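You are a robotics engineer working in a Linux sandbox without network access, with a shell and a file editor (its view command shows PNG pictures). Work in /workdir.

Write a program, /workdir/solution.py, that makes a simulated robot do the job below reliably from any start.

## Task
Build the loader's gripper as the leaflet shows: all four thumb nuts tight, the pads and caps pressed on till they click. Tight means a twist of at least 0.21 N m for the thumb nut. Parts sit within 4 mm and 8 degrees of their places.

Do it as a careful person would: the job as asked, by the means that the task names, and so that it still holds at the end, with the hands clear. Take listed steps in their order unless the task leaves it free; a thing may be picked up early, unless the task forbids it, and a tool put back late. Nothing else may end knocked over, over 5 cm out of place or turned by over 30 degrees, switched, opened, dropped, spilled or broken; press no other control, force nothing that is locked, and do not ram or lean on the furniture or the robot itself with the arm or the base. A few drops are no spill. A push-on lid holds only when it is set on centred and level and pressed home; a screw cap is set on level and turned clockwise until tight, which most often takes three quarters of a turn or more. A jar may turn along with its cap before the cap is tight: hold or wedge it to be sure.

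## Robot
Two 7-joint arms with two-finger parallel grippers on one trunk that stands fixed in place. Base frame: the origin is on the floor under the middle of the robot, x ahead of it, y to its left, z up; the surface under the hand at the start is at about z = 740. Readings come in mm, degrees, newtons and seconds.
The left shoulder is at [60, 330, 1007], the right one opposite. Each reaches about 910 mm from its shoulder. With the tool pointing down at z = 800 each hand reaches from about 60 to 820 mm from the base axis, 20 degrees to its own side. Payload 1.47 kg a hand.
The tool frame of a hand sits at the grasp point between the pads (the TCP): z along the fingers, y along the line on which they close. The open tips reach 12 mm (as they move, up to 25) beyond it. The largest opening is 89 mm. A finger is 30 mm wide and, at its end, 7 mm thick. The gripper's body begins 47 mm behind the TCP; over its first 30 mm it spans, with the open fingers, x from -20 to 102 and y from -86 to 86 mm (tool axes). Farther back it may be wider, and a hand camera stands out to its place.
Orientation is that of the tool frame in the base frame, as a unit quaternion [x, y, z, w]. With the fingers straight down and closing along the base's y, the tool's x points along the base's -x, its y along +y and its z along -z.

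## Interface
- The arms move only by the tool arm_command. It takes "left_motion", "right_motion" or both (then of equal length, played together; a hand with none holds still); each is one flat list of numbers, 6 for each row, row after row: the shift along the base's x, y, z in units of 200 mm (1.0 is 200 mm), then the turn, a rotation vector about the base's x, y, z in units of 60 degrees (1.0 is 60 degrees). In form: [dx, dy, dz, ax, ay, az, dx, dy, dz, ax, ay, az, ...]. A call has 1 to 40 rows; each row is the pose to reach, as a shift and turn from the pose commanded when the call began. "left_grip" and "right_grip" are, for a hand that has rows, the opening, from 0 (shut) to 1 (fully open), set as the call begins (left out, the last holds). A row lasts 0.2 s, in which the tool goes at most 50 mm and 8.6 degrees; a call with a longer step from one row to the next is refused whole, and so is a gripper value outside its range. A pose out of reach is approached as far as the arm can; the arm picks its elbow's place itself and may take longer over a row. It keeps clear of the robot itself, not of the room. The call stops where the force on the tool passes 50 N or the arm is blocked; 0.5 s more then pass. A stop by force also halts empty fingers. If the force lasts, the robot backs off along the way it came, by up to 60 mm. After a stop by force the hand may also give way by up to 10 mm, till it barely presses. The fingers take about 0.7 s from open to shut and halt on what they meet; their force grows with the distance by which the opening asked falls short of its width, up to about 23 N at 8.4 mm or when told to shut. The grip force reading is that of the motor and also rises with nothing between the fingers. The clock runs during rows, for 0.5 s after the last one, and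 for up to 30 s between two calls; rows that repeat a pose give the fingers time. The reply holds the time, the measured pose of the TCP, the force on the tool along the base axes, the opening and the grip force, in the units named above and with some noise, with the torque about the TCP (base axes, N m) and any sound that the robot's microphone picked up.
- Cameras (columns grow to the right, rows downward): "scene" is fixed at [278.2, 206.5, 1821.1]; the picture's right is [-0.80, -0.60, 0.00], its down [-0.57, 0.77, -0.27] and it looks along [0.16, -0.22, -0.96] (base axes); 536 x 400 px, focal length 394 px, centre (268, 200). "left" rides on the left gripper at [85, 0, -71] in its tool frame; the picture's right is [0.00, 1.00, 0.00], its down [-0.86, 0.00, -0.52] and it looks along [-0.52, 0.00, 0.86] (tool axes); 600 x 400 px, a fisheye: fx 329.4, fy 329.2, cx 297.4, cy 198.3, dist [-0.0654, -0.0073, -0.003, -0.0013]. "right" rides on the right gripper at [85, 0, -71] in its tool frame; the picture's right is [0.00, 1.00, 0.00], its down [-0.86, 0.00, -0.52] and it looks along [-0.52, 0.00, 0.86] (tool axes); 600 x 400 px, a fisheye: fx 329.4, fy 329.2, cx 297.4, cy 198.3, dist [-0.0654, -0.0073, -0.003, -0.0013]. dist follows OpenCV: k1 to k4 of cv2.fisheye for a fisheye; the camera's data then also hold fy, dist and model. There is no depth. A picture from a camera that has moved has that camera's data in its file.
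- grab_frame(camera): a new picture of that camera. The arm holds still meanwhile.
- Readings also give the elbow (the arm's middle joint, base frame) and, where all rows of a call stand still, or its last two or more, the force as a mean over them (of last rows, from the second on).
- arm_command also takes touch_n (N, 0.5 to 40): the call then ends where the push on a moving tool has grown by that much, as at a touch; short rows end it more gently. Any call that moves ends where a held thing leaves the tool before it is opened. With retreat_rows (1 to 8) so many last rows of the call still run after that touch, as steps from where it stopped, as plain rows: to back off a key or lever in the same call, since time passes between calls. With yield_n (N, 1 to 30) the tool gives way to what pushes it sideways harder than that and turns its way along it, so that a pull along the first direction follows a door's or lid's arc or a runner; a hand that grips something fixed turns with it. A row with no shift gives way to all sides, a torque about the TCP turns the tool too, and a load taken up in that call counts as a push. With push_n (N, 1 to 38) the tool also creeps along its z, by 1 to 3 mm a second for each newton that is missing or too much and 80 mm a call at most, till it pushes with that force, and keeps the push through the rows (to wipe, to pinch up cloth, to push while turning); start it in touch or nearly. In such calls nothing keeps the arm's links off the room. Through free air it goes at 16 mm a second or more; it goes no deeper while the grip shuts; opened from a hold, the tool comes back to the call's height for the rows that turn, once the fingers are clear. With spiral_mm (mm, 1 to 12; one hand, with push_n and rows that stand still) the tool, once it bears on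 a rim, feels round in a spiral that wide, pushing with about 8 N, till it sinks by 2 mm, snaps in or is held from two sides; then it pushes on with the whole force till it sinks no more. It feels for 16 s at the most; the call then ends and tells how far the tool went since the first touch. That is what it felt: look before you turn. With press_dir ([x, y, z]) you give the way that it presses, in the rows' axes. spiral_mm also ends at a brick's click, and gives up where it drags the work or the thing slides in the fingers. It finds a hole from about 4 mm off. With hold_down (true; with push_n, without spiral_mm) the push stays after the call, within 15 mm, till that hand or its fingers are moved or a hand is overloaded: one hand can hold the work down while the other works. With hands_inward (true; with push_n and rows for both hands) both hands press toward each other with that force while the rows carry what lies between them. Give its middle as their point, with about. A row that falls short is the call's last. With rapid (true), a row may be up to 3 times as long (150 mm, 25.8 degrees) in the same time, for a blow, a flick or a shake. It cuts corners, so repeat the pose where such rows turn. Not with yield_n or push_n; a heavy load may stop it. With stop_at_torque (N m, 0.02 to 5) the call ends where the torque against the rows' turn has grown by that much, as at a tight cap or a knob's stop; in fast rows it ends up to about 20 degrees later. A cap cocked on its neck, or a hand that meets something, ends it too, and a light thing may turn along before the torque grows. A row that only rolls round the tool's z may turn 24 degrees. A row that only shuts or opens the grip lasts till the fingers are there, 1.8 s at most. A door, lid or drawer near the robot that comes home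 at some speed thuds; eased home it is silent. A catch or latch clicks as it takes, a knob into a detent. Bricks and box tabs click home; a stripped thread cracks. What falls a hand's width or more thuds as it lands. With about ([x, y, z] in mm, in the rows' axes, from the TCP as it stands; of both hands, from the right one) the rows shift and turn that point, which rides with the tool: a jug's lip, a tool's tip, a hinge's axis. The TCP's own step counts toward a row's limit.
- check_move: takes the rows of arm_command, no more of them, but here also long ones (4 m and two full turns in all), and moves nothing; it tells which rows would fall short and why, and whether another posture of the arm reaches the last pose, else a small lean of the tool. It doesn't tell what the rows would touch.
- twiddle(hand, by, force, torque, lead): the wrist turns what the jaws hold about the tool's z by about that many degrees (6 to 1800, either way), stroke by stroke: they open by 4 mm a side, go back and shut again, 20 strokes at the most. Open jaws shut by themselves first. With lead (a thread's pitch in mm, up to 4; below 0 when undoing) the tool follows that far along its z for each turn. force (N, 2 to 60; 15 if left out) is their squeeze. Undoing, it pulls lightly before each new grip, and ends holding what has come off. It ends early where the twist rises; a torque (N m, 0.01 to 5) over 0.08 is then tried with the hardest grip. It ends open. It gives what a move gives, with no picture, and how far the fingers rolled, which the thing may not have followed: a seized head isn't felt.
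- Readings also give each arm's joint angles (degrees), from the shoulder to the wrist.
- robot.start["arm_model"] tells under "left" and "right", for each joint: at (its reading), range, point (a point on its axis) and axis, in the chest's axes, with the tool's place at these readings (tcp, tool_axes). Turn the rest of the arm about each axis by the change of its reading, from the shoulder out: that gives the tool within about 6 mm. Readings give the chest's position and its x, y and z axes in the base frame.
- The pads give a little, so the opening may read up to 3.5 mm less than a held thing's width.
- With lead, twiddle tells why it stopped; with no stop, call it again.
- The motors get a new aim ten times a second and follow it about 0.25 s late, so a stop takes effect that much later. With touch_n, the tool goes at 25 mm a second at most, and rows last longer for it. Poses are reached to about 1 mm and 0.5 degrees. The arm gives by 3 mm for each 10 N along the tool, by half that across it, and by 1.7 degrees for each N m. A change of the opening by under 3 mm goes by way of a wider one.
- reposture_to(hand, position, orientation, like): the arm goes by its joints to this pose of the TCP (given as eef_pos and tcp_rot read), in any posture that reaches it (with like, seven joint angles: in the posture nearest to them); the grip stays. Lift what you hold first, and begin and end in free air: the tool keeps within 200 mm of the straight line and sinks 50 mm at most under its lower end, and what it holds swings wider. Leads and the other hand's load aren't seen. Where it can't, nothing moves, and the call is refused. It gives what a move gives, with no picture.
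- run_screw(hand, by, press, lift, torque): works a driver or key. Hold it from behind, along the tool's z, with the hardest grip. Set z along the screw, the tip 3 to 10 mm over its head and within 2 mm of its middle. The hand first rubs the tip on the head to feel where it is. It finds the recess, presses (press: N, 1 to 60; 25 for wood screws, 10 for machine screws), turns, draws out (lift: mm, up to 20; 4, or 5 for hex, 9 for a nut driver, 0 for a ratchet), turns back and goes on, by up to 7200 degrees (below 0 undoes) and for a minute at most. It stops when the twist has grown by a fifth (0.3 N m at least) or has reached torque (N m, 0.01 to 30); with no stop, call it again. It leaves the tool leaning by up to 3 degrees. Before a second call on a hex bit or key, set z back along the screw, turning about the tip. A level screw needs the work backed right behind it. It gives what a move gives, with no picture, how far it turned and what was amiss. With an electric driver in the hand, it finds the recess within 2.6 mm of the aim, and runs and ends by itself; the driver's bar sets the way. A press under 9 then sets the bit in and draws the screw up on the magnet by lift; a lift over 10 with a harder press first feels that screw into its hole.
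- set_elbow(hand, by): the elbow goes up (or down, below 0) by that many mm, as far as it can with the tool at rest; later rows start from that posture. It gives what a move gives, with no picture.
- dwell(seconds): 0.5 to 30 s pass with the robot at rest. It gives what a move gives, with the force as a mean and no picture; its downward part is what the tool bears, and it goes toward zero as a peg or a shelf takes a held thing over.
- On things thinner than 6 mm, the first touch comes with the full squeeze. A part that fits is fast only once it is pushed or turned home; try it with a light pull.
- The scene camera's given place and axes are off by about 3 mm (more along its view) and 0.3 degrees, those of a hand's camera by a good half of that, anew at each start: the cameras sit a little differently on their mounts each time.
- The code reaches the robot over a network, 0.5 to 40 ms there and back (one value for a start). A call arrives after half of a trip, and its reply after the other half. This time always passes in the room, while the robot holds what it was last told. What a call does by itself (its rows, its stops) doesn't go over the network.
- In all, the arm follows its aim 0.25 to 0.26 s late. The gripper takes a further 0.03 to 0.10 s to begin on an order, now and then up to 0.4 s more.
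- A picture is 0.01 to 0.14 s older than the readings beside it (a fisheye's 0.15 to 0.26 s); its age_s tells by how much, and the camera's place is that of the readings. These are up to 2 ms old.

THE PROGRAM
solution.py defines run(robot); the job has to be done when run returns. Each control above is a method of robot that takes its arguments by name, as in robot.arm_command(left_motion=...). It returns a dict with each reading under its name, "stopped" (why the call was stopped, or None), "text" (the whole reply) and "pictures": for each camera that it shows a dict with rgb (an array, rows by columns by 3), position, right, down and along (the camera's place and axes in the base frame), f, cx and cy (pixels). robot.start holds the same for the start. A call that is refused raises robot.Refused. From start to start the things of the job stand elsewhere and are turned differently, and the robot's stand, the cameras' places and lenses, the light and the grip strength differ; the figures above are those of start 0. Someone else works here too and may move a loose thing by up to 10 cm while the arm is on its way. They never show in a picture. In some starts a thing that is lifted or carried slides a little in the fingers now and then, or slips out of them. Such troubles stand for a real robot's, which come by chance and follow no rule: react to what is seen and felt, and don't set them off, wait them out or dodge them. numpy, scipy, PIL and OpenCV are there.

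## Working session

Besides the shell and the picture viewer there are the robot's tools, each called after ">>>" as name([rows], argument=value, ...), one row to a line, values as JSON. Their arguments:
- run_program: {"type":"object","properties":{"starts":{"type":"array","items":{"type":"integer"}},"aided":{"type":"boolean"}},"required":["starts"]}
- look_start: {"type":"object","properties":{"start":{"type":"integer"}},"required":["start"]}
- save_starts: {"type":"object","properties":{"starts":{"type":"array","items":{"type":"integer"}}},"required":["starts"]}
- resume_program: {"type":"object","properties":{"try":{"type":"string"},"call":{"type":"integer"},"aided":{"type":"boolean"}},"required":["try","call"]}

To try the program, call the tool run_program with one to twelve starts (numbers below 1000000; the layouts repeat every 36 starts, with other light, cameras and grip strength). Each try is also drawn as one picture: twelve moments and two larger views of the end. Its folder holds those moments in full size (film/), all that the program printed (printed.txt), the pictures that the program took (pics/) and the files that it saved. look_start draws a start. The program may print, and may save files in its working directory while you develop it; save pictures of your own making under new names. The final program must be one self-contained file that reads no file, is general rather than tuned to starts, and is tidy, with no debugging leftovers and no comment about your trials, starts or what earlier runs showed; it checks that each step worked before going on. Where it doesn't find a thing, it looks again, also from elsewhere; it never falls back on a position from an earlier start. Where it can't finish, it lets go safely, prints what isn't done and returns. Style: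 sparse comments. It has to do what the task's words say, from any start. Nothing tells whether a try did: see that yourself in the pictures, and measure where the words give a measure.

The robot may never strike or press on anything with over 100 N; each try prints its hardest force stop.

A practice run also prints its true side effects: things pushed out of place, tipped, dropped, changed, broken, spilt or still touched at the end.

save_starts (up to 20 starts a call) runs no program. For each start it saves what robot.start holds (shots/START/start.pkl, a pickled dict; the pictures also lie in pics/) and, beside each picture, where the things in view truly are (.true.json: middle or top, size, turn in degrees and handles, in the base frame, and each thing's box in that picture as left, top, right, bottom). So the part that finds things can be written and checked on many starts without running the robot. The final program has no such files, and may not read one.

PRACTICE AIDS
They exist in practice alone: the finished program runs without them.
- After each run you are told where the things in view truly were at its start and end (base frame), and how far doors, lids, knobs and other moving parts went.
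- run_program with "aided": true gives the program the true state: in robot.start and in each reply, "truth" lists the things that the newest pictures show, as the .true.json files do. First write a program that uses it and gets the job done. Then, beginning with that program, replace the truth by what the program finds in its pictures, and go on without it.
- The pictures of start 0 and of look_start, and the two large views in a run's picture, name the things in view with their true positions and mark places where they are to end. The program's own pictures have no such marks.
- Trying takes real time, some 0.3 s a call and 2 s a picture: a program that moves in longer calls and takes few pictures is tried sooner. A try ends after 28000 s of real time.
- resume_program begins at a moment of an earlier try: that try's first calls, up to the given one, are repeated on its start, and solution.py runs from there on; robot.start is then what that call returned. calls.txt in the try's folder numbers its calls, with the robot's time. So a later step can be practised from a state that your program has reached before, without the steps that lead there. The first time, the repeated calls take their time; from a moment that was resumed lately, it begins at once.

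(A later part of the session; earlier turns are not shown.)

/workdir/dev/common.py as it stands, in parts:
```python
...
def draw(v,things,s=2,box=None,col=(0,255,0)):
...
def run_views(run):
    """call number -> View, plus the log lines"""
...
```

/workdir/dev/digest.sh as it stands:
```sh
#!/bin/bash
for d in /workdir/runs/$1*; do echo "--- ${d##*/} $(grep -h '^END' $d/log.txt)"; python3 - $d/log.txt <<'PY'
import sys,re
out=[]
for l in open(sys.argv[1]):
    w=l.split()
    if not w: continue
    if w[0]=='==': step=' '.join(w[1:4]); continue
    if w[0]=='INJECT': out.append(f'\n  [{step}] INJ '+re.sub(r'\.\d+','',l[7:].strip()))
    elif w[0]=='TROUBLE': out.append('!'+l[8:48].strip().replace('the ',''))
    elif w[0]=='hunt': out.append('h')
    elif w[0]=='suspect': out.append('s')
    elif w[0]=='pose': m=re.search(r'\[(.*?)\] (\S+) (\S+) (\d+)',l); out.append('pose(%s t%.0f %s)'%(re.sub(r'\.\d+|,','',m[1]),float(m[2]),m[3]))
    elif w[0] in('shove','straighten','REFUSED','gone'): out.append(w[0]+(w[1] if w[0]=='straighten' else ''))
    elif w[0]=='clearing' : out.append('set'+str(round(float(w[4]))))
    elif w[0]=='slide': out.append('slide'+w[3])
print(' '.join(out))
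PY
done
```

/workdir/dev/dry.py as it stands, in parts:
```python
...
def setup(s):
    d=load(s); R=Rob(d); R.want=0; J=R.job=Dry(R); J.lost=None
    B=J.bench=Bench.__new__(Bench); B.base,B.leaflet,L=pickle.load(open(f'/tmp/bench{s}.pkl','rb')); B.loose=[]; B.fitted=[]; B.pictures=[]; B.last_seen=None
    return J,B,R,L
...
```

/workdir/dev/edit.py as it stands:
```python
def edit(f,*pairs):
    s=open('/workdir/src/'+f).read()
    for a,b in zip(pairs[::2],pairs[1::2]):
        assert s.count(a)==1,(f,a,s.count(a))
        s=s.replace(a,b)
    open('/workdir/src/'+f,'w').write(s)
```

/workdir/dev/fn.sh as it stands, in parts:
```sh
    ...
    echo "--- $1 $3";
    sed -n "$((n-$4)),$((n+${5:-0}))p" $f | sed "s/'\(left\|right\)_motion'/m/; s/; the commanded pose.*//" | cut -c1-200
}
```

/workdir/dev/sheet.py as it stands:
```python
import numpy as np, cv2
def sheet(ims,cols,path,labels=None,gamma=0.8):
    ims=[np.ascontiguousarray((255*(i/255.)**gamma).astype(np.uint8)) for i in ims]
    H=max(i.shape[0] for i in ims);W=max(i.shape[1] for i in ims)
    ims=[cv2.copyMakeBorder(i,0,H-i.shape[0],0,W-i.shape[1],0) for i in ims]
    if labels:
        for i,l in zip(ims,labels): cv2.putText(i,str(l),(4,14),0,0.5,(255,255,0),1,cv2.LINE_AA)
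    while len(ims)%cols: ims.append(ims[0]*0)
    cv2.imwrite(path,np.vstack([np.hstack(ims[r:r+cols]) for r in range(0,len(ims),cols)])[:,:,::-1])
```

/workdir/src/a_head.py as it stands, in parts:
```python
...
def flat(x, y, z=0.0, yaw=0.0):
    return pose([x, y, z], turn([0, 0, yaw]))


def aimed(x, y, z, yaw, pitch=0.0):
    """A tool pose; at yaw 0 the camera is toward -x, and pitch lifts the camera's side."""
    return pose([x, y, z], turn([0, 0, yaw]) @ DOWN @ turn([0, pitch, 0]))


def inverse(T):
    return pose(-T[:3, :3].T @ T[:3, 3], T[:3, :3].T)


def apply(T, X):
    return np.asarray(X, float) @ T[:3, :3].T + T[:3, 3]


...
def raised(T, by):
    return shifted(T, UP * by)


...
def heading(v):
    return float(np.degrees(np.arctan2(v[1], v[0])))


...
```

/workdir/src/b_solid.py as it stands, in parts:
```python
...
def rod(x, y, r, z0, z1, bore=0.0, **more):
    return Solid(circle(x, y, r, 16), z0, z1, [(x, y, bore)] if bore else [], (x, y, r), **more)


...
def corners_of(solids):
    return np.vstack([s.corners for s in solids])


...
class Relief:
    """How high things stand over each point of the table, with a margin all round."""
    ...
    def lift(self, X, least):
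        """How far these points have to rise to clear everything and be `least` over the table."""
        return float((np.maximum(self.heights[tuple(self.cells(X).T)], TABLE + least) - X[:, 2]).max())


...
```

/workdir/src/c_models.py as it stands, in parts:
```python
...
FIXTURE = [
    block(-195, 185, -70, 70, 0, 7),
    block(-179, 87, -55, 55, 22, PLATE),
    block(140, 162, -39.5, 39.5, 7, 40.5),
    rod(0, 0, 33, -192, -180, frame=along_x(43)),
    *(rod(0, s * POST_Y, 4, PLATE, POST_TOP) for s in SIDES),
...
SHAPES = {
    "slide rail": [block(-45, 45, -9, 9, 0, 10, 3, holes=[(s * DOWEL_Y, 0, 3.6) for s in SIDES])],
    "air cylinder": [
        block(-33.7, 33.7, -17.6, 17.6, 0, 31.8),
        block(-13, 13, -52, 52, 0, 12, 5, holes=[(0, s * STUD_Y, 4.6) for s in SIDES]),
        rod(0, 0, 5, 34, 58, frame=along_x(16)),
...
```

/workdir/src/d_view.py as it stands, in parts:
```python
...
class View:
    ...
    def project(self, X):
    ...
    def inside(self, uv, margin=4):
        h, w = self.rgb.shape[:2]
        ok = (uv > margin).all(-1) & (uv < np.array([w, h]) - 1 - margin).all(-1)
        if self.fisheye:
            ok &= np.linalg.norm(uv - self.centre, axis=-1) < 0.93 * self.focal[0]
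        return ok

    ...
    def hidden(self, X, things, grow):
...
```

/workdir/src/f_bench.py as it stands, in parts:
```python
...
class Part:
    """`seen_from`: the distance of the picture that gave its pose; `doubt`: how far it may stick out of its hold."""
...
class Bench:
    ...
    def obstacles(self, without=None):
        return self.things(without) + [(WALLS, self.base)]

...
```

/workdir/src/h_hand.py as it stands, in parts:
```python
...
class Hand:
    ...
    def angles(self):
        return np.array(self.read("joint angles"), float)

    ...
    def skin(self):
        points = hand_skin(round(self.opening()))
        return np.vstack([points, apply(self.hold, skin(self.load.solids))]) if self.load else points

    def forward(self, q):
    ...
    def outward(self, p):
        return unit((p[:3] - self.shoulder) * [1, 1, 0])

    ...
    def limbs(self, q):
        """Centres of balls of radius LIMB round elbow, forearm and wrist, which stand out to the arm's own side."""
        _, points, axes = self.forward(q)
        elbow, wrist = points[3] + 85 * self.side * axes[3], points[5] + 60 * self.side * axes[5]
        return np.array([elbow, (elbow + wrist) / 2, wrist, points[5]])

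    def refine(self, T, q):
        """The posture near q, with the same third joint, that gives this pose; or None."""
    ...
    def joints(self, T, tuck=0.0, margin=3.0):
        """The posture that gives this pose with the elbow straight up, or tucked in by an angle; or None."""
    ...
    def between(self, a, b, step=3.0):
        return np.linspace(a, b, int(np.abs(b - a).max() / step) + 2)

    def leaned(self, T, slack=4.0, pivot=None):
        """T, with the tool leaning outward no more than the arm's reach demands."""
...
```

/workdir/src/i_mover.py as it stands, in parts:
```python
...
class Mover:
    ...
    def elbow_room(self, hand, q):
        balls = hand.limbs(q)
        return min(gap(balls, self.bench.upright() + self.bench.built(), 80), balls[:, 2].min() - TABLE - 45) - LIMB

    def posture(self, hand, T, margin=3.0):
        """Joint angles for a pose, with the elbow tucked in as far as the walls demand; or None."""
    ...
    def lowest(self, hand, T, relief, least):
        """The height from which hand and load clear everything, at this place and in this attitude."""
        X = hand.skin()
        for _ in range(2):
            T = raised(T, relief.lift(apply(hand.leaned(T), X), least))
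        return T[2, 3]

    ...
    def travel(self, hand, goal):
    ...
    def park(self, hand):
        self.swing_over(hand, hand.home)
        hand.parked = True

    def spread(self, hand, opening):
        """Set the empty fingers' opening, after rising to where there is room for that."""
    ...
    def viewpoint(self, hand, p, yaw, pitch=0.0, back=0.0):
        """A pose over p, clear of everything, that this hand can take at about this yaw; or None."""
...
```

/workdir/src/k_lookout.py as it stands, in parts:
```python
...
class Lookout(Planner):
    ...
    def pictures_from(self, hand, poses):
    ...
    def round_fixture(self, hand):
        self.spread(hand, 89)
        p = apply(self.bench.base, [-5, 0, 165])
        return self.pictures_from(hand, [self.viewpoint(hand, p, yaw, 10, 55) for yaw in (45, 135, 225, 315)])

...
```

```bash
cd /workdir; dev/digest.sh 018 | cut -c1-700; echo; grep -n "^==" runs/018_start1/log.txt | cut -c1-100
```

```text
--- 018_start1 END real 4060.48 cpu 462.19

  [395 port cap] INJ port cap [440, 99, 785] !port cap slipped out h gone s pose(425 111 747 t92 0.75) set12 h 
  [476 jaw pad] INJ jaw pad [571, -172, 818] !jaw pad slipped out h s pose(575 -173 792 t2 0.62) set0 slide-0.08]
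--- 018_start10 END real 4378.06 cpu 525.76
slide-3.94] !fingers met something on their way d 
  [281 spacer sleeve] INJ spacer sleeve [560, -252, 788] !spacer sleeve slipped out h s pose(522 -221 749 t90 0.73) set30 h 
  [495 jaw pad] INJ jaw pad [472, -31, 829] !jaw pad slipped out h !fingers met something on their way d !fingers met something on their way d !fingers met something on their way d !fingers met something on their way d !fingers met something on their way d !fingers met something on their way d !fingers met something on their way d !fingers met something on their way d set0
--- 018_start11 END real 4839.04 cpu 634.24

  [43 air cylinder] INJ air cylinder [478, 355, 762] !air cylinder slipped out h slide-0.15] slide1.88] !fingers met something on their way d !fingers met something on their way d !fingers met something on their way d !fingers met something on their way d !fingers met something on their way d !fingers met something on their way d set0 set0 
  [501 thumb nut] INJ thumb nut [636, -101, 807] !thumb nut slipped out h s pose(729 -102 758 t180 0.79) set105 h s pose(715 -377 752 t77 0.75) set0 h set0
--- 018_start13 END real 323.27 cpu 56.89
h s
--- 018_start14 END real 4337.62 cpu 528.02
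set0 
  [64 thumb nut] INJ thumb nut [712, 109, 816] !thumb nut slipped out h s s pose(715 110 808 t1 0.76) set0 set0 
  [267 toggle link] INJ toggle link [538, -245, 772] !toggle link slipped out h set0 set0 shove h shove h shove h set0 h set0
--- 018_start18 END real 5249.3 cpu 915.04

  [19 slide rail] INJ slide rail [584, -32, 846] !slide rail slipped out h set0 !thumb nut didn't come tight h gone h s pose(634 109 802 t0 0.77) set0 !fingers missed gone !flanged bush isn't where it was set0 slide2.3] set0 set0 
  [358 toggle link] INJ toggle link [641, 10, 846] !toggle link slipped out h s pose(683 -17 780 t89 0.65) set45 h h s pose(528 -112 748 t90 0.67) set46 h s pose(603 346 748 t91 0.78) set46 h s pose(599 339 748 t89 0.77) set46 h s pose(607 343 748 t89 0.79) set46 h s pose(606 332 748 t89 0.71) set46 h s pose(600 342 748 t90 0.74) set46 h s pose(603 343 748 t91 0.78) set46 h gone !toggle link isn't where it was h gone !toggle link isn't where it was h s pose(603 344 748 t91 0.78) set46 h s pose(612 330 749 t91 0.77) set46
--- 018_start19 END real 5046.5 cpu 810.87
h h s slide-1.85] 
  [67 air cylinder] INJ air cylinder [623, 217, 828] !air cylinder slipped out h gone s s pose(550 242 770 t11 0.72) set0 h !thumb nut didn't come tight h h h h s s pose(585 159 802 t0 0.81) slide-0.16] slide0.14] slide1.48] shove h set0 !cover plate slipped out h shove h set0 
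  [573 port cap] INJ port cap [566, 190, 832] !port cap slipped out h gone !port cap isn't where it was h gone s pose(570 190 784 t0 0.78) !fingers met something on their way d set0 slide-0.05] !jaw pad doesn't go onto its pins set0 slide-0.01] !jaw pad doesn't go onto its pins set0 slide-0.03]
--- 018_start3 END real 6694.9 cpu 1667.43
slide1.66] set0 
  [342 thumb nut] INJ thumb nut [481, -35, 819] !thumb nut slipped out h h h h h h h h h h h h !no thumb nut is to be found h h h h h h h h h h h h !no thumb nut is to be found h h h h h h h h h h h h !no thumb nut is to be found h h h h h h h h h h h h !no thumb nut is to be found h h h h h h h h h h h h !no thumb nut is to be found h h h h h h h h h h h h !no thumb nut is to be found h h h h h h h h h h h h !no thumb nut is to be found h h h h h h h h h h h h !no thumb nut is to be found h h h h h h h h h h h h !no thumb nut is to be found h h h h h h h h h h h h !no thumb nut is to be found h h h h h h h h h h h h !no thumb nut is to be found h h h h h h h h h h h h !no thumb nut is to be
--- 018_start4 END real 4815.69 cpu 622.86

  [160 finger lever] INJ finger lever [464, 104, 846] !finger lever slipped out h slide1.29] set0 h 
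  [482 jaw pad] INJ jaw pad [416, -378, 762] !jaw pad slipped out h h gone !jaw pad isn't where it was h h gone !jaw pad isn't where it was h h gone !jaw pad isn't where it was h h gone !jaw pad isn't where it was h h gone !jaw pad isn't where it was h h slide-0.42] !jaw pad doesn't go onto its pins set0 gone !jaw pad isn't where it was h h s pose(367 -154 752 t91 0.78) set21 h
--- 018_start5 END real 4682.23 cpu 588.24
slide-3.48] 
  [117 flanged bush] INJ flanged bush [631, 37, 831] !flanged bush slipped out h s pose(790 32 750 t106 0.76) !fingers met something on their way d set91 h s pose(704 268 750 t90 0.78) set30 REFUSED h 
  [267 finger lever] INJ finger lever [585, -59, 846] !finger lever slipped out h s pose(613 -112 800 t5 0.87) set5 h set0 set0 h
--- 018_start6 END real 4278.74 cpu 529.48
set0 
  [104 thumb nut] INJ thumb nut [628, -166, 793] !thumb nut slipped out h gone s pose(559 -178 752 t75 0.65) s pose(538 -258 758 t179 0.67) !fingers met something on their way d set0 h 
  [104 thumb nut] INJ thumb nut [436, -293, 762] !thumb nut slipped out h slide2.65] slide2.29] set0 set0 set119 h s pose(513 -338 754 t89 0.73) set0 h set0 set0
--- 018_start9 END real 4552.85 cpu 594.69
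set0 
  [42 air cylinder] INJ air cylinder [784, 191, 766] !air cylinder slipped out h set0 set0 !thumb nut didn't come tight h h h h s s pose(585 159 805 t1 0.75) slide-0.13] slide1.65] set0 slide-0.03] slide-0.15] set0 set0 
  [518 port cap] INJ port cap [640, 85, 835] !port cap slipped out h s pose(643 76 820 t39 0.65) set0 h slide-0.07] !jaw pad doesn't go onto its pins set0 slide-0.03] straighten1.05

43:== 19 slide rail real 231.25 cpu 37.65
73:== 43 air cylinder real 340.8 cpu 50.79
102:== 66 thumb nut real 446.2 cpu 65.6
135:== 92 thumb nut real 710.2 cpu 87.99
166:== 116 flanged bush real 911.68 cpu 104.82
197:== 140 flanged bush real 1003.53 cpu 117.64
227:== 163 finger lever real 1093.54 cpu 130.88
255:== 184 finger lever real 1198.11 cpu 145.4
286:== 207 toggle link real 1292.16 cpu 160.31
318:== 230 toggle link real 1419.95 cpu 175.21
350:== 253 spacer sleeve real 1570.81 cpu 190.26
381:== 276 spacer sleeve real 1787.06 cpu 209.88
411:== 298 cover plate real 1969.42 cpu 225.83
441:== 320 thumb nut real 2099.91 cpu 238.61
473:== 343 thumb nut real 2329.74 cpu 255.94
506:== 367 port cap real 2574.58 cpu 271.59
545:== 395 port cap real 2783.93 cpu 293.66
657:== 476 jaw pad real 3351.96 cpu 362.9
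772:== 560 jaw pad real 3953.52 cpu 449.66
809:== 586 end real 4056.37 cpu 461.91
```

```bash
cd /workdir; tail -25 runs/018_start13/log.txt | sed "s/'\(left\|right\)_motion'/m/; s/; the commanded pose.*//" | cut -c1-220; tail -3 runs/018_start13/printed.txt
```

```text
new flanged bush [350.02, 371.81, 740.0] 0.0 0.9 0.69 0
new flanged bush [656.4, -51.47, 740.0] 0.0 0.82 0.63 0
new finger lever [369.73, -239.28, 740.0] 60.32 0.88 0.86 0
new slide rail [647.18, 180.5, 740.0] 6.07 0.86 0.88 0
new thumb nut [636.26, -331.73, 740.0] 0.0 0.7 0.96 0
new thumb nut [547.54, -273.55, 740.0] 0.0 0.63 0.92 0
new thumb nut [694.94, -484.44, 740.0] 0.0 0.56 0.92 0
new jaw pad [291.12, -299.43, 740.0] 0.0 0.83 0.96 0
new port cap [297.48, -123.36, 740.0] 0.0 0.74 0.82 0
new finger lever [322.75, 138.38, 740.0] 7.14 0.68 0.95 0
new jaw pad [325.86, -351.53, 740.0] 0.0 0.86 0.97 0
hunt spacer sleeve []
  #19 t=67.3 r repo {} -> [486.5, -109.0, 904.9] F [1.0, -0.1, 0.7] M [0.01, 0.05, -0.01] w 88.7 j3/7 [-0.6, 165.0]  
  #20 look right [486.27, -110.07, 904.46]
  #21 t=70.5 r repo {} -> [564.3, -108.8, 904.9] F [0.1, -0.5, 0.9] M [0.01, -0.01, 0.02] w 88.7 j3/7 [2.2, 78.9]  
  #22 look right [564.84, -109.35, 904.49]
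  #23 t=73.9 r repo {} -> [564.0, -31.0, 904.6] F [-0.7, 0.5, 0.8] M [0.01, 0.0, 0.03] w 88.7 j3/7 [1.1, -16.7]  
  #24 look right [564.24, -30.97, 904.1]
  #25 t=77.2 r repo {} -> [486.1, -31.3, 904.8] F [0.3, 0.7, 0.3] M [0.0, -0.01, 0.02] w 88.7 j3/7 [3.5, -109.1]  
  #26 look right [486.27, -31.45, 904.53]
suspect [324.0, -557.39, 740.0]
  #27 t=90.0 r repo {} -> [499.6, -352.1, 869.8] F [-0.6, -0.2, 0.2] M [0.01, -0.03, -0.01] w 88.7 j3/7 [-0.6, -114.9]  
  #28 t=91.5 r repo {} -> [323.5, -555.9, 829.5] F [-0.7, -0.4, -0.2] M [0.01, 0.01, 0.0] w 88.7 j3/7 [-1.2, -119.7]  
  #29 look right [325.07, -556.08, 830.04]
END real 323.27 cpu 56.89
Nothing is fitted: the right arm has no free way.
```

```bash
cd /workdir; ls /tmp/bench*.pkl | tr '\n' ' '; grep -n "^base\|^calib" runs/018_start13/log.txt; cat > dev/t.py <<'E'
from dry import *
J,B,R,L=setup(13)
B.loose=[Part(*x) for x in L]
h=J.hands[1]
J.park(J.hands[0]); 
spot=np.array([324.0,-557.39,740.0])
solids=SHAPES['spacer sleeve']
height = spot[2] + 85 + 0.25 * np.ptp(corners_of(solids), axis=0).max()
p=np.r_[spot[:2],height]
J.spread(h,89)
ps=[J.viewpoint(h,p,yaw+heading(h.outward(spot)),0) for yaw in (60,180,300)]
for T in ps:
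    if T is None: print(None); continue
    q=J.posture(h,h.leaned(T)); print(T[:3,3].round(),heading(-T[:3,0]),q.round(),J.elbow_room(h,q), apply(inverse(B.base),h.limbs(q)).round().tolist())
try:
    J.pictures_from(h,ps); print('ok')
except Trouble as e: print(e, h.aim[:3,3], h.angles())
E
cd dev; python3 t.py
```

```text
/tmp/bench0.pkl /tmp/bench1.pkl /tmp/bench10.pkl /tmp/bench11.pkl /tmp/bench12.pkl /tmp/bench13.pkl /tmp/bench14.pkl /tmp/bench15.pkl /tmp/bench16.pkl /tmp/bench17.pkl /tmp/bench18.pkl /tmp/bench19.pkl /tmp/bench2.pkl /tmp/bench3.pkl /tmp/bench4.pkl /tmp/bench5.pkl /tmp/bench6.pkl /tmp/bench7.pkl /tmp/bench8.pkl /tmp/bench9.pkl 2:base [524.83, -76.64, 740.0] -90.09
21:calibrated [0.32, 1.3, 0.09, -0.32, 0.14, -0.26, 0.0, 0.2, -0.01, 0.53, -0.24, 0.24, -0.02, 0.02, -0.02] 0.46
22:base [525.15, -75.34, 740.0] -90.0
[ 324. -557.  848.] 19.284022630875782 [-41. -12.   0. 151.  -0.  41. 120.] 36.0 [[313.0, -527.0, 565.0], [395.0, -412.0, 460.0], [477.0, -297.0, 355.0], [432.0, -258.0, 355.0]]
[ 324. -557.  830.] 139.28402263087577 [-41.  -9.   0. 152.   0.  37.   0.] 36.0 [[322.0, -516.0, 565.0], [400.0, -406.0, 451.0], [477.0, -297.0, 337.0], [432.0, -258.0, 337.0]]
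[ 324. -557.  830.] -100.71597736912423 [ -41.   -9.    0.  152.    0.   37. -120.] 36.0 [[322.0, -516.0, 565.0], [400.0, -406.0, 451.0], [477.0, -297.0, 337.0], [432.0, -258.0, 337.0]]
the right arm has no free way [ 467.1 -417.3 1076. ] [-64.2 -18.   44.2 111.6  12.6  81.7 156.8]
```

```bash
cd /workdir; cat > dev/t.py <<'E'
from dry import *
J,B,R,L=setup(13)
B.loose=[Part(*x) for x in L]
h=J.hands[1]
J.park(J.hands[0]); 
print('left',J.hands[0].aim[:3,3])
spot=np.array([324.0,-557.39,740.0])
solids=SHAPES['spacer sleeve']
height = spot[2] + 85 + 0.25 * np.ptp(corners_of(solids), axis=0).max()
p=np.r_[spot[:2],height]
J.spread(h,89)
ps=[J.viewpoint(h,p,yaw+heading(h.outward(spot)),0) for yaw in (60,180,300)]
print('start',h.aim[:3,3],h.angles())
J.round_fixture(h)
for T in ps[::-1]:
    try:
        J.travel(h,T); print('ok',h.aim[:3,3].round(),h.angles().round())
    except Trouble as e: print(e, h.aim[:3,3], h.angles())
E
cd dev; python3 t.py
```

```text
left [ 300.0009308   330.00000097 1059.9765521 ]
start [ 467.1 -417.3 1076. ] [-64.2 -18.   44.2 111.6  12.6  81.7 156.8]
ok [ 324. -557.  830.] [ -41.   -9.    0.  152.    0.   37. -120.]
the right arm has no free way [ 323.98771557 -557.37943035  829.73322761] [-4.07167293e+01 -9.12087799e+00  0.00000000e+00  1.52358875e+02
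  1.13682343e-02  3.67531490e+01 -1.19997133e+02]
the right arm has no free way [ 323.98771557 -557.37943035  829.73322761] [-4.07167293e+01 -9.12087799e+00  0.00000000e+00  1.52358875e+02
  1.13682343e-02  3.67531490e+01 -1.19997133e+02]
```

```bash
cd /workdir; cat >> dev/t.py <<'E'
hand=h; self=J; goal=ps[1]
relief, X, now = Relief(self.bench.obstacles(hand.load)), hand.skin(), hand.angles()
print([self.lowest(hand, T, relief, 48) for T in (hand.aim, goal)])
for floor in (830,900,1000,1100):
    via = hand.joints(aimed(420, 200 * hand.side, floor, 180))
    a=hand.refine(raised(hand.aim,floor-830),now); b=self.posture(hand,raised(goal,floor-830),1)
    qs=[a,np.r_[via[:6],a[6]],np.r_[via[:6],b[6]],b]
    for a,b in zip(qs,qs[1:]):
        print(floor,[(int(relief.lift(apply(hand.forward(q)[0],X),48)),int(self.elbow_room(hand,q))) for q in hand.between(a,b,10)])
E
cd dev; python3 t.py | tail -13
```

```text
[np.float64(800.309165723847), np.float64(807.4000985055291)]
830 [(-29, 36), (-29, 36), (-29, 36), (-29, 36), (-29, 36), (-29, 36), (-24, 36), (-29, 36)]
830 [(-29, 36), (-29, 36), (-29, 36), (-29, 36), (-29, 36), (-29, 36), (-29, 36), (-29, 36), (-29, 36), (-29, 36), (-29, 36), (-29, 36), (-29, 36), (-29, 36)]
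830 [(-29, 36), (-29, 36), (-29, 36), (-30, 36), (-29, 36), (-29, 36), (-29, 36), (767, 36)]
900 [(-99, 36), (-99, 36), (-99, 36), (-100, 36), (-100, 36), (-100, 36), (-94, 36), (-99, 36)]
900 [(-99, 36), (-99, 36), (-99, 36), (-99, 36), (-99, 36), (-99, 36), (-99, 36), (-99, 36), (-99, 36), (-99, 36), (-99, 36), (-99, 36), (-99, 36), (-99, 36)]
900 [(-99, 36), (-99, 36), (-100, 36), (-100, 36), (-100, 36), (-99, 36), (-99, 36), (697, 36)]
1000 [(-199, 36), (-199, 36), (-199, 36), (-200, 36), (-200, 36), (-200, 36), (-194, 36), (-199, 36)]
1000 [(-199, 36), (-199, 36), (-199, 36), (-199, 36), (-199, 36), (-199, 36), (-199, 36), (-199, 36), (-199, 36), (-199, 36), (-199, 36), (-199, 36), (-199, 36), (-199, 36)]
1000 [(-199, 36), (-199, 36), (-200, 36), (-200, 36), (-200, 36), (-199, 36), (-199, 36), (597, 36)]
1100 [(-299, 36), (-299, 36), (-299, 36), (-300, 36), (-300, 36), (-300, 36), (-294, 36), (-299, 36)]
1100 [(-299, 36), (-299, 36), (-299, 36), (-299, 36), (-299, 36), (-299, 36), (-299, 36), (-299, 36), (-299, 36), (-299, 36), (-299, 36), (-299, 36), (-299, 36), (-299, 36)]
1100 [(-299, 36), (-299, 36), (-300, 36), (-300, 36), (-300, 36), (-299, 36), (-299, 36), (497, 36)]
```

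```bash
cd /workdir/dev; python3 - <<'E'
from edit import edit
edit('i_mover.py','''        for _ in range(2):
            T = raised(T, relief.lift(apply(hand.leaned(T), X), least))''','''        for most in (150, np.inf):
            T = raised(T, min(most, relief.lift(apply(hand.leaned(T), X), least)))''')
E
cat > t.py <<'E'
from common import *
V,lines=run_views('018_start11')
b=[l for l in lines if l.startswith('base')][1]; print(b)
m=re.match(r'base \[(.*)\] (\S+)',b); p=[float(x) for x in m[1].split(',')]; base=flat(*p,float(m[2]))
ims=[]
for n in V.all[:8]:
    v=V[n]
    for x,y in ((173,58),(173,-58),(-183,58),(-183,-58)):
        bolt=[rod(0,0,6,0,5)]; T=base@flat(x,y,7)
        uv=v.project(T[:3,3])
        if v.inside(uv,20) and not v.hidden(apply(T,[[0,0,3]]),v.covers+[(FIXTURE,base)],0)[0]:
            im=draw(v,[(bolt,T)],s=6,box=14); ims.append(cv2.resize(im,(240,240)))
print(len(ims))
while len(ims)%6: ims.append(ims[0]*0)
cv2.imwrite('/workdir/v/a.png',np.vstack([np.hstack(ims[i:i+6]) for i in range(0,len(ims),6)])[:,:,::-1])
E
python3 t.py
```

```text
base [574.88, -25.6, 740.0] -90.08
11
```

View /workdir/v/a.png

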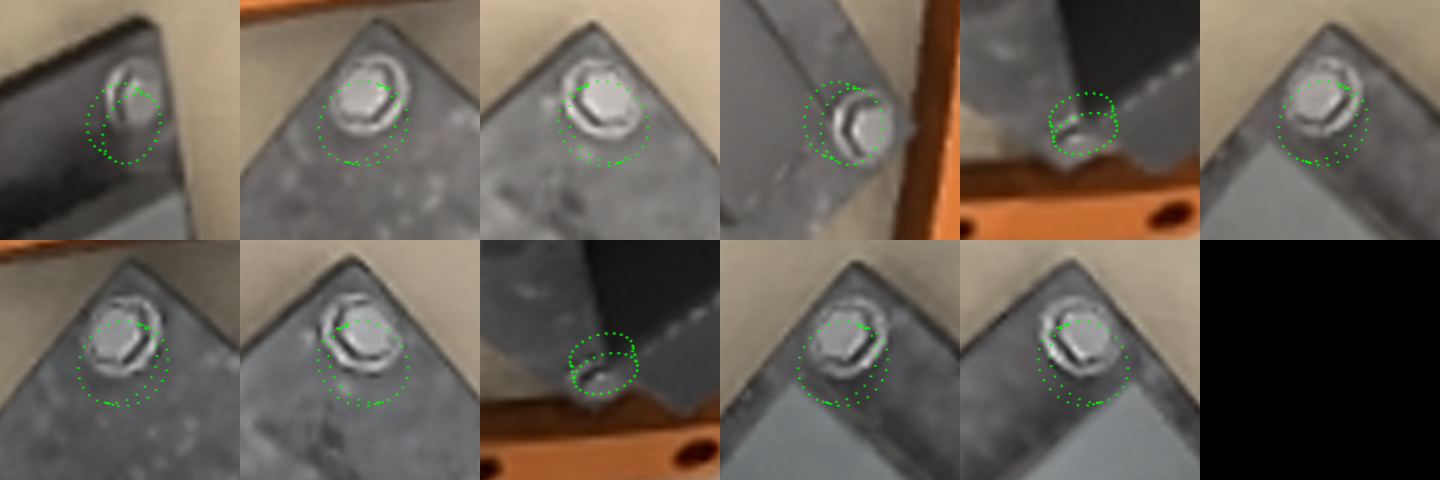

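```bash
cd /workdir/dev; sed -i 's/((173,58),(173,-58),(-183,58),(-183,-58))/((175,60),(175,-60),(-185,60),(-185,-60))/; s/rod(0,0,6,0,5)/rod(0,0,5.2,0,1),rod(0,0,3.7,1,4)/' t.py; python3 t.py; cd ..; grep -n "TROUBLE\|^choose\|^pre\|^==" runs/018_start11/log.txt | sed -n '20,70p' | cut -c1-170
```

```text
base [574.88, -25.6, 740.0] -90.08
15
226:choose flanged bush [703.1, 226.51, 740.0] left True 0.24 38 tilt 0.0
230:pre flanged bush [702.89, 226.06, 740.0] [-0.21, -0.45, 0.0] 0.0
254:== 181 finger lever real 1157.07 cpu 138.78
255:choose finger lever [387.86, 228.6, 740.0] left True 0.24 39.5 tilt 0.0
259:pre finger lever [387.96, 228.56, 740.0] [0.1, -0.04, 0.0] -87.33
282:== 202 finger lever real 1255.78 cpu 152.13
283:choose finger lever [420.47, -244.71, 740.0] right True 0.18 39.5 tilt 0.0
288:pre finger lever [421.4, -245.13, 740.0] [0.92, -0.42, 0.0] 112.34
320:== 229 toggle link real 1361.24 cpu 166.78
322:choose toggle link [497.09, -219.49, 740.0] right False 5.96 34 tilt 8.0
326:pre toggle link [497.0, -219.54, 740.0] [-0.09, -0.05, 0.0] 132.95
330:TROUBLE the fingers met something on their way down
344:choose toggle link [497.0, -219.54, 740.0] right False 6.0 34 tilt 0.0
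348:pre toggle link [497.12, -219.52, 740.0] [0.12, 0.01, 0.0] 132.96
352:TROUBLE the fingers met something on their way down
365:choose toggle link [497.12, -219.52, 740.0] right False 6.0 34 tilt 0.0
369:pre toggle link [497.42, -219.27, 740.0] [0.3, 0.25, 0.0] 132.89
373:TROUBLE the fingers met something on their way down
387:choose toggle link [497.42, -219.27, 740.0] right False 6.0 34 tilt 0.0
391:pre toggle link [497.35, -219.18, 740.0] [-0.07, 0.1, 0.0] 132.92
395:TROUBLE the fingers met something on their way down
409:choose toggle link [497.35, -219.18, 740.0] right False 6.0 34 tilt 0.0
413:pre toggle link [497.26, -219.23, 740.0] [-0.09, -0.06, 0.0] 132.95
417:TROUBLE the fingers met something on their way down
431:choose toggle link [497.26, -219.23, 740.0] left False 6.0 34 tilt 0.0
436:pre toggle link [497.09, -218.76, 740.0] [-0.16, 0.47, 0.0] 132.87
440:TROUBLE the fingers met something on their way down
454:choose toggle link [497.09, -218.76, 740.0] right False 8.3 34 tilt 30.0
459:pre toggle link [497.33, -219.44, 740.0] [0.24, -0.68, 0.0] 132.96
486:choose toggle link [383.58, -358.8, 740.0] right True -0.2 34 tilt 0.0
490:pre toggle link [383.8, -358.37, 740.0] [0.22, 0.43, 0.0] 52.53
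516:== 372 toggle link real 2991.48 cpu 368.86
518:choose toggle link [414.59, -186.64, 740.0] right True 0.38 34 tilt 0.0
522:pre toggle link [414.87, -186.59, 740.0] [0.29, 0.05, 0.0] 119.74
548:== 395 spacer sleeve real 3114.54 cpu 381.19
549:choose spacer sleeve [447.42, -46.17, 740.0] right True 0.85 36 tilt 0.0
553:pre spacer sleeve [447.69, -45.85, 740.0] [0.28, 0.32, 0.0] 0.0
578:== 417 spacer sleeve real 3230.41 cpu 395.12
579:choose spacer sleeve [805.34, -333.79, 740.0] right False 4.25 34.9 tilt 15.0
584:pre spacer sleeve [807.34, -332.9, 740.0] [2.01, 0.9, 0.0] 0.0
598:choose spacer sleeve [714.4, -385.79, 740.0] right True -0.29 36 tilt 0.0
603:pre spacer sleeve [715.6, -386.9, 740.0] [1.2, -1.11, 0.0] -0.13
629:== 455 cover plate real 3491.27 cpu 427.7
630:choose cover plate [552.43, -308.86, 740.0] right True -0.03 72 tilt 0.0
634:pre cover plate [551.78, -308.45, 740.0] [-0.65, 0.41, 0.0] 100.21
659:== 477 thumb nut real 3592.51 cpu 438.76
660:choose thumb nut [723.93, -281.91, 740.0] right True 0.06 44 tilt 0.0
664:pre thumb nut [723.81, -282.2, 740.0] [-0.12, -0.29, 0.0] 0.0
692:== 501 thumb nut real 3793.67 cpu 453.81
693:choose thumb nut [722.12, -236.99, 740.0] right True 0.21 44 tilt 0.0
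698:pre thumb nut [722.38, -237.02, 740.0] [0.26, -0.03, 0.0] 0.0
```

View /workdir/v/a.png

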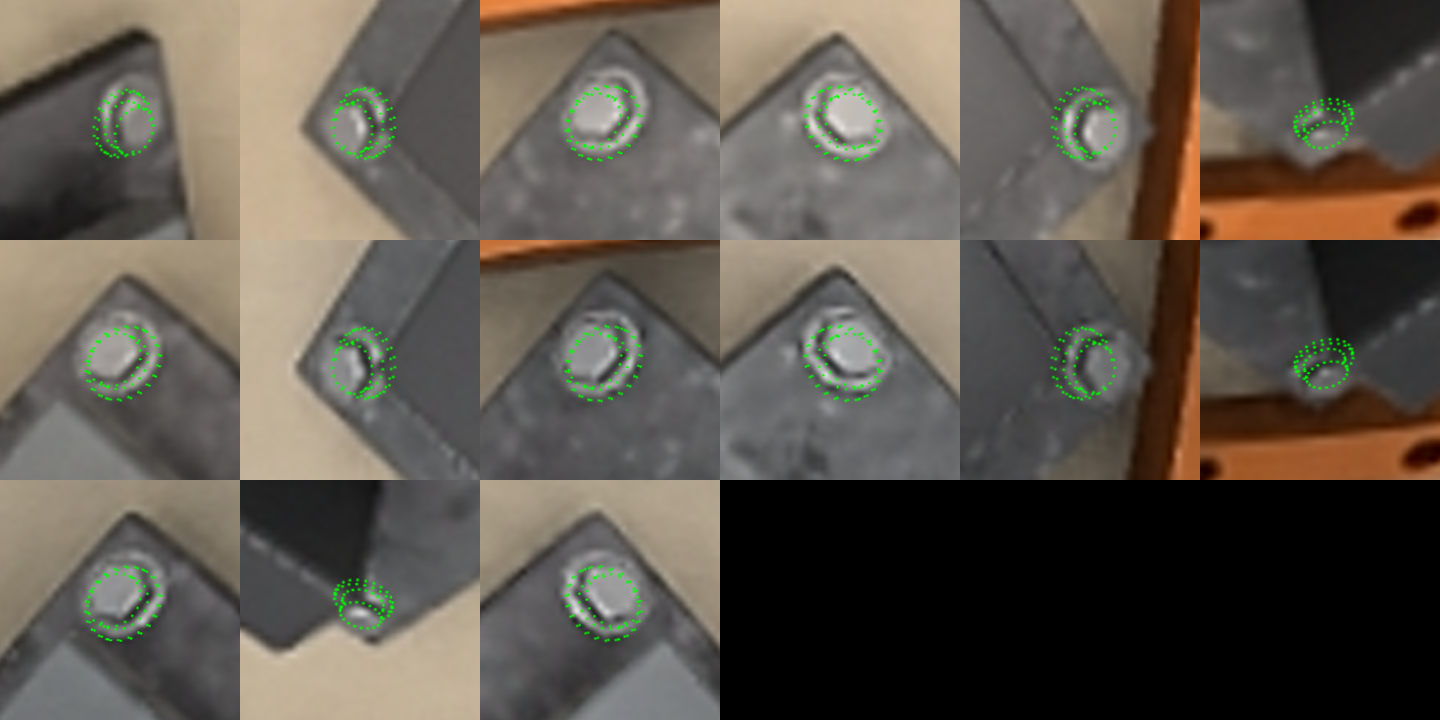

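```bash
cd /workdir; grep -n "^base" runs/018_start10/log.txt; awk '/INJECT jaw/{f=1} f' runs/018_start10/log.txt | grep -v "repo\|look\|^lever" | sed "s/'\(left\|right\)_motion'/m/; s/; the commanded pose.*//" | cut -c1-190 | head -40; echo; grep -n "^base" runs/018_start4/log.txt;  awk '/INJECT jaw/{f=1} f' runs/018_start4/log.txt | grep -v "repo\|^lever\|arm_" | cut -c1-150 | grep -v "look" | head -70
```

```text
2:base [574.14, -25.95, 740.0] -90.36
23:base [574.75, -25.26, 740.0] -90.12
INJECT jaw pad [472.85, -31.8, 829.16]
  #506 t=1801.9 r arm_ {'right_grip': 0.38, m: ([12.3, -15.8, 0.0, 0.0, 0.0, 0.0], 2)} -> [485.9, -48.3, 857.3] F [0.4, -1.3, -0.7] M [-0.01, -0.02, 0.0] w 34.3 j3/7 [-5.2, 113.8]  
  #507 t=1803.0 r arm_ {'right_grip': 0.0, m: ([0.0, 0.0, 0.0, 0.0, 0.0, 0.0], 1)} -> [484.9, -48.0, 857.1] F [0.7, -0.6, 0.0] M [0.03, -0.01, -0.02] w 0.1 j3/7 [-5.1, 113.9]  
TROUBLE the jaw pad slipped out
  #508 t=1803.9 r arm_ {m: ([0.0, 0.0, 50.0, 0.0, 0.0, 0.0], 2)} -> [486.2, -48.9, 907.5] F [-0.3, 0.2, -0.8] M [0.02, 0.0, -0.01] w 0.1 j3/7 [-5.3, 114.1]  
hunt jaw pad []
  #509 t=1805.8 r arm_ {'right_grip': 1.0, m: ([0.0, 0.0, 0.0, 0.0, 0.0, 0.0], 1)} -> [486.4, -49.2, 908.1] F [0.4, 0.0, 0.0] M [0.01, 0.02, 0.02] w 88.8 j3/7 [-5.3, 114.1]  
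new jaw pad [471.74, -35.69, 740.0] 0.0 0.92 0.92 0
choose jaw pad [471.67, -35.23, 740.0] right True 1.29 40 tilt 0.0
  #526 t=1843.4 r arm_ {'right_grip': 0.45, m: ([0.0, 0.0, 0.0, 0.0, 0.0, 0.0], 1)} -> [536.4, -59.0, 904.8] F [0.6, -0.4, 0.2] M [-0.01, 0.02, 0.02] w 40.0 j3/7 [-1.5, 166.1]  
  #527 t=1845.4 r arm_ {m: ([0.0, 0.0, 3.2, 0.0, 0.0, 0.0], 1)} -> [536.0, -59.2, 908.1] F [-0.5, 0.2, -0.1] M [-0.01, 0.01, -0.01] w 40.0 j3/7 [-1.5, 166.1]  
  #529 t=1853.5 r arm_ {m: ([0.0, 0.0, -79.9, -0.0, 0.0, 0.0], 4)} -> [471.8, -33.7, 828.7] F [-1.1, -0.2, -0.1] M [0.01, -0.01, -0.02] w 40.0 j3/7 [3.6, -143.1]  
pre jaw pad [471.74, -34.82, 740.0] [0.07, 0.41, 0.0] 0.0
over jaw pad [11, 2]
  #531 t=1855.7 r arm_ {m: ([0.1, 0.4, -16.0, 0.0, -0.0, 0.0], 1)} -> [472.0, -34.2, 813.7] F [-0.2, -0.3, 0.3] M [0.02, -0.01, -0.03] w 40.0 j3/7 [3.7, -142.9]  
  #532 t=1858.2 r arm_ {'touch_n': 4, m: ([0.0, 0.0, -42.0, 0.0, -0.0, 0.0], 9)} -> [472.2, -34.4, 776.2] F [-0.8, 0.0, 0.4] M [0.05, -0.13, 0.0] w 40.0 j3/7 [1.9, -143.3] stopped in row 9 (
  #533 t=1859.2 r arm_ {m: ([0.0, 0.0, 45.0, 0.0, 0.0, 0.0], 2)} -> [471.7, -34.6, 820.2] F [-0.7, 0.1, -0.4] M [-0.02, 0.02, -0.03] w 40.0 j3/7 [2.7, -143.4]  
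TROUBLE the fingers met something on their way down
  #534 t=1860.4 r arm_ {'right_grip': 1.0, m: ([0.0, 0.0, 0.0, 0.0, 0.0, 0.0], 1)} -> [472.1, -34.4, 820.6] F [0.0, -0.2, 0.9] M [-0.01, 0.0, 0.02] w 88.6 j3/7 [2.6, -143.4]  
  #535 t=1862.0 r arm_ {m: ([0.0, 0.0, 20.0, 0.0, 0.0, 0.0], 1)} -> [471.8, -34.4, 840.2] F [0.2, -0.4, 0.0] M [0.01, -0.01, 0.01] w 88.6 j3/7 [2.9, -143.5]  
choose jaw pad [471.74, -34.82, 740.0] left True 1.98 40 tilt 0.0
  #544 t=1882.3 l arm_ {'left_grip': 0.45, m: ([0.0, 0.0, 0.0, 0.0, 0.0, 0.0], 1)} -> [300.3, 330.0, 1059.6] F [-0.1, 0.5, -0.4] M [0.0, 0.01, -0.03] w 40.2 j3/7 [0.0, -0.4]  
  #547 t=1891.0 l arm_ {m: ([0.0, -0.0, -20.0, 0.0, 0.0, -0.0], 2)} -> [471.1, -34.5, 829.1] F [0.0, -0.3, 0.0] M [-0.02, -0.01, 0.0] w 40.2 j3/7 [1.2, -108.3]  
pre jaw pad [472.17, -34.52, 740.0] [0.43, 0.29, 0.0] 0.0
over jaw pad [18, 9]
  #549 t=1893.0 l arm_ {m: ([0.4, 0.3, -16.0, -0.0, -0.0, 0.0], 1)} -> [472.2, -34.4, 812.6] F [1.2, 0.7, 0.6] M [0.03, 0.0, -0.01] w 40.2 j3/7 [1.3, -108.3]  
  #550 t=1895.5 l arm_ {'touch_n': 4, m: ([0.0, 0.0, -42.0, -0.0, -0.0, 0.0], 9)} -> [472.1, -34.3, 776.7] F [-0.4, 0.1, 0.1] M [-0.03, -0.04, -0.03] w 40.2 j3/7 [1.6, -107.9] stopped in row
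  #551 t=1896.4 l arm_ {m: ([0.0, 0.0, 45.0, 0.0, 0.0, 0.0], 2)} -> [472.3, -34.4, 821.3] F [-0.3, 0.1, -0.5] M [0.01, -0.02, 0.01] w 40.2 j3/7 [2.3, -107.9]  
TROUBLE the fingers met something on their way down
  #552 t=1897.6 l arm_ {'left_grip': 1.0, m: ([0.0, 0.0, 0.0, 0.0, 0.0, 0.0], 1)} -> [472.4, -34.9, 821.7] F [-0.1, -0.7, -0.1] M [-0.03, 0.0, 0.02] w 88.7 j3/7 [2.3, -107.9]  
choose jaw pad [472.17, -34.52, 740.0] right True 13.29 40 tilt 0.0
  #561 t=1917.9 r arm_ {'right_grip': 0.45, m: ([0.0, 0.0, 0.0, 0.0, 0.0, 0.0], 1)} -> [300.6, -330.2, 1060.3] F [0.0, 0.4, -0.5] M [0.0, -0.01, 0.01] w 40.4 j3/7 [-0.1, 0.1]  
pre jaw pad [472.03, -34.78, 740.0] [-0.14, -0.26, 0.0] 0.0
over jaw pad [13, 4]
  #565 t=1926.3 r arm_ {m: ([-0.1, -0.3, -16.0, -0.0, 0.0, -0.0], 1)} -> [472.0, -34.5, 813.2] F [0.2, 0.6, -0.3] M [0.04, 0.01, 0.01] w 40.4 j3/7 [4.2, -143.0]  
  #566 t=1928.8 r arm_ {'touch_n': 4, m: ([0.0, 0.0, -42.0, 0.0, -0.0, -0.0], 9)} -> [471.8, -34.6, 776.4] F [-0.4, 0.5, 0.8] M [0.04, -0.1, -0.02] w 40.4 j3/7 [1.9, -143.5] stopped in row 9
  #567 t=1929.7 r arm_ {m: ([0.0, 0.0, 45.0, 0.0, 0.0, 0.0], 2)} -> [472.0, -35.7, 821.4] F [0.0, -1.1, 0.1] M [0.03, -0.01, -0.03] w 40.0 j3/7 [2.6, -143.7]  
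TROUBLE the fingers met something on their way down
  #568 t=1930.9 r arm_ {'right_grip': 1.0, m: ([0.0, 0.0, 0.0, 0.0, 0.0, 0.0], 1)} -> [472.4, -35.6, 821.9] F [0.7, 0.5, -0.1] M [0.04, -0.01, -0.02] w 89.0 j3/7 [2.6, -143.7]  
choose jaw pad [472.03, -34.78, 740.0] left True 14.1 40 tilt 0.0

2:base [522.19, -76.18, 740.0] -90.09
22:base [524.86, -74.94, 740.0] -89.96
INJECT jaw pad [416.74, -378.44, 762.02]
TROUBLE the jaw pad slipped out
hunt jaw pad [array([ 430.69188506, -364.49580094,  791.8174139 ])]
hunt jaw pad []
new jaw pad [434.75, -359.0, 740.0] 0.0 0.88 0.69 0
choose jaw pad [434.75, -359.0, 740.0] right True -0.2 40 tilt 0.0
gone jaw pad [434.75, -359.0, 740.0]
pre jaw pad [434.75, -359.0, 740.0] [0.0, 0.0, 0.0] 0.0
TROUBLE the jaw pad isn't where it was
hunt jaw pad [array([ 434.75115422, -359.00402926,  751.        ])]
hunt jaw pad []
new jaw pad [434.36, -358.58, 740.0] 0.0 0.87 0.68 0
choose jaw pad [434.36, -358.58, 740.0] right True -0.2 40 tilt 0.0
gone jaw pad [434.36, -358.58, 740.0]
pre jaw pad [434.36, -358.58, 740.0] [0.0, 0.0, 0.0] 0.0
TROUBLE the jaw pad isn't where it was
hunt jaw pad [array([ 434.35980341, -358.5819604 ,  751.        ])]
hunt jaw pad []
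new jaw pad [434.77, -358.77, 740.0] 0.0 0.89 0.68 0
choose jaw pad [434.77, -358.77, 740.0] right True -0.2 40 tilt 0.0
gone jaw pad [434.77, -358.77, 740.0]
pre jaw pad [434.77, -358.77, 740.0] [0.0, 0.0, 0.0] 0.0
TROUBLE the jaw pad isn't where it was
hunt jaw pad [array([ 434.76710775, -358.76662672,  751.        ])]
hunt jaw pad []
new jaw pad [434.78, -358.56, 740.0] 0.0 0.88 0.69 0
choose jaw pad [434.78, -358.56, 740.0] right True -0.2 40 tilt 0.0
gone jaw pad [434.78, -358.56, 740.0]
pre jaw pad [434.78, -358.56, 740.0] [0.0, 0.0, 0.0] 0.0
TROUBLE the jaw pad isn't where it was
hunt jaw pad [array([ 434.77630883, -358.56344065,  751.        ])]
hunt jaw pad []
new jaw pad [435.36, -358.91, 740.0] 0.0 0.9 0.67 0
choose jaw pad [435.36, -358.91, 740.0] right True -0.2 40 tilt 0.0
gone jaw pad [435.36, -358.91, 740.0]
pre jaw pad [435.36, -358.91, 740.0] [0.0, 0.0, 0.0] 0.0
TROUBLE the jaw pad isn't where it was
hunt jaw pad [array([ 435.36236147, -358.91439272,  751.        ])]
hunt jaw pad []
new jaw pad [434.76, -358.62, 740.0] 0.0 0.89 0.64 0
choose jaw pad [434.76, -358.62, 740.0] right True -0.2 40 tilt 0.0
pre jaw pad [435.62, -359.21, 740.0] [0.86, -0.59, 0.0] 0.0
over jaw pad [7, -2]
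hold [-0.0, 0.53, 30.44] [0.0, 0.0, 30.22] [-0.04, 0.1, 0.08] 0.41
SEAT jaw pad 11.35
slide [-0.0, -0.03, -0.42] 0.36
SEAT jaw pad 11.25
TROUBLE the jaw pad doesn't go onto its pins
clearing [364.91, -155.05, 740.0] 0.0 tool 0.1
SET -0.25
choose jaw pad [368.46, -154.16, 740.0] right True 0.49 40 tilt 0.0
gone jaw pad [368.46, -154.16, 740.0]
pre jaw pad [368.46, -154.16, 740.0] [0.0, 0.0, 0.0] -60.04
TROUBLE the jaw pad isn't where it was
hunt jaw pad [array([ 368.45812128, -154.15603806,  751.        ])]
hunt jaw pad []
suspect [362.09, -159.19, 740.0]
likely jaw pad 0.85
pose jaw pad [367.19, -154.75, 752.14] 90.77 0.78 584 [(91, 193), (89, 161), (94, -1), (1, -6), (3, -9), (84, -16), (9, -21), (58, -56)]
choose jaw pad [357.69, -149.19, 752.29] right False 9.42 38.9 tilt 15.0
pre jaw pad [357.46, -149.18, 752.29] [-0.24, 0.01, 0.0] -120.88
clearing [365.08, -391.15, 744.06] 20.77 tool 55.0
SET -0.17
hunt jaw pad [array([ 365.08056331, -395.05337729,  754.34258312])]
new jaw pad [365.52, -390.55, 740.0] 0.0 0.94 0.86 0
choose jaw pad [365.51, -390.81, 740.0] right True -0.3 40 tilt 0.0
pre jaw pad [366.01, -390.25, 740.0] [0.51, 0.57, 0.0] 0.0
over jaw pad [31, 22]
hold [1.38, 0.07, 28.81] [0.0, 0.0, 30.22] [0.23, -0.13, -0.22] 0.73
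SEAT jaw pad -0.1
```

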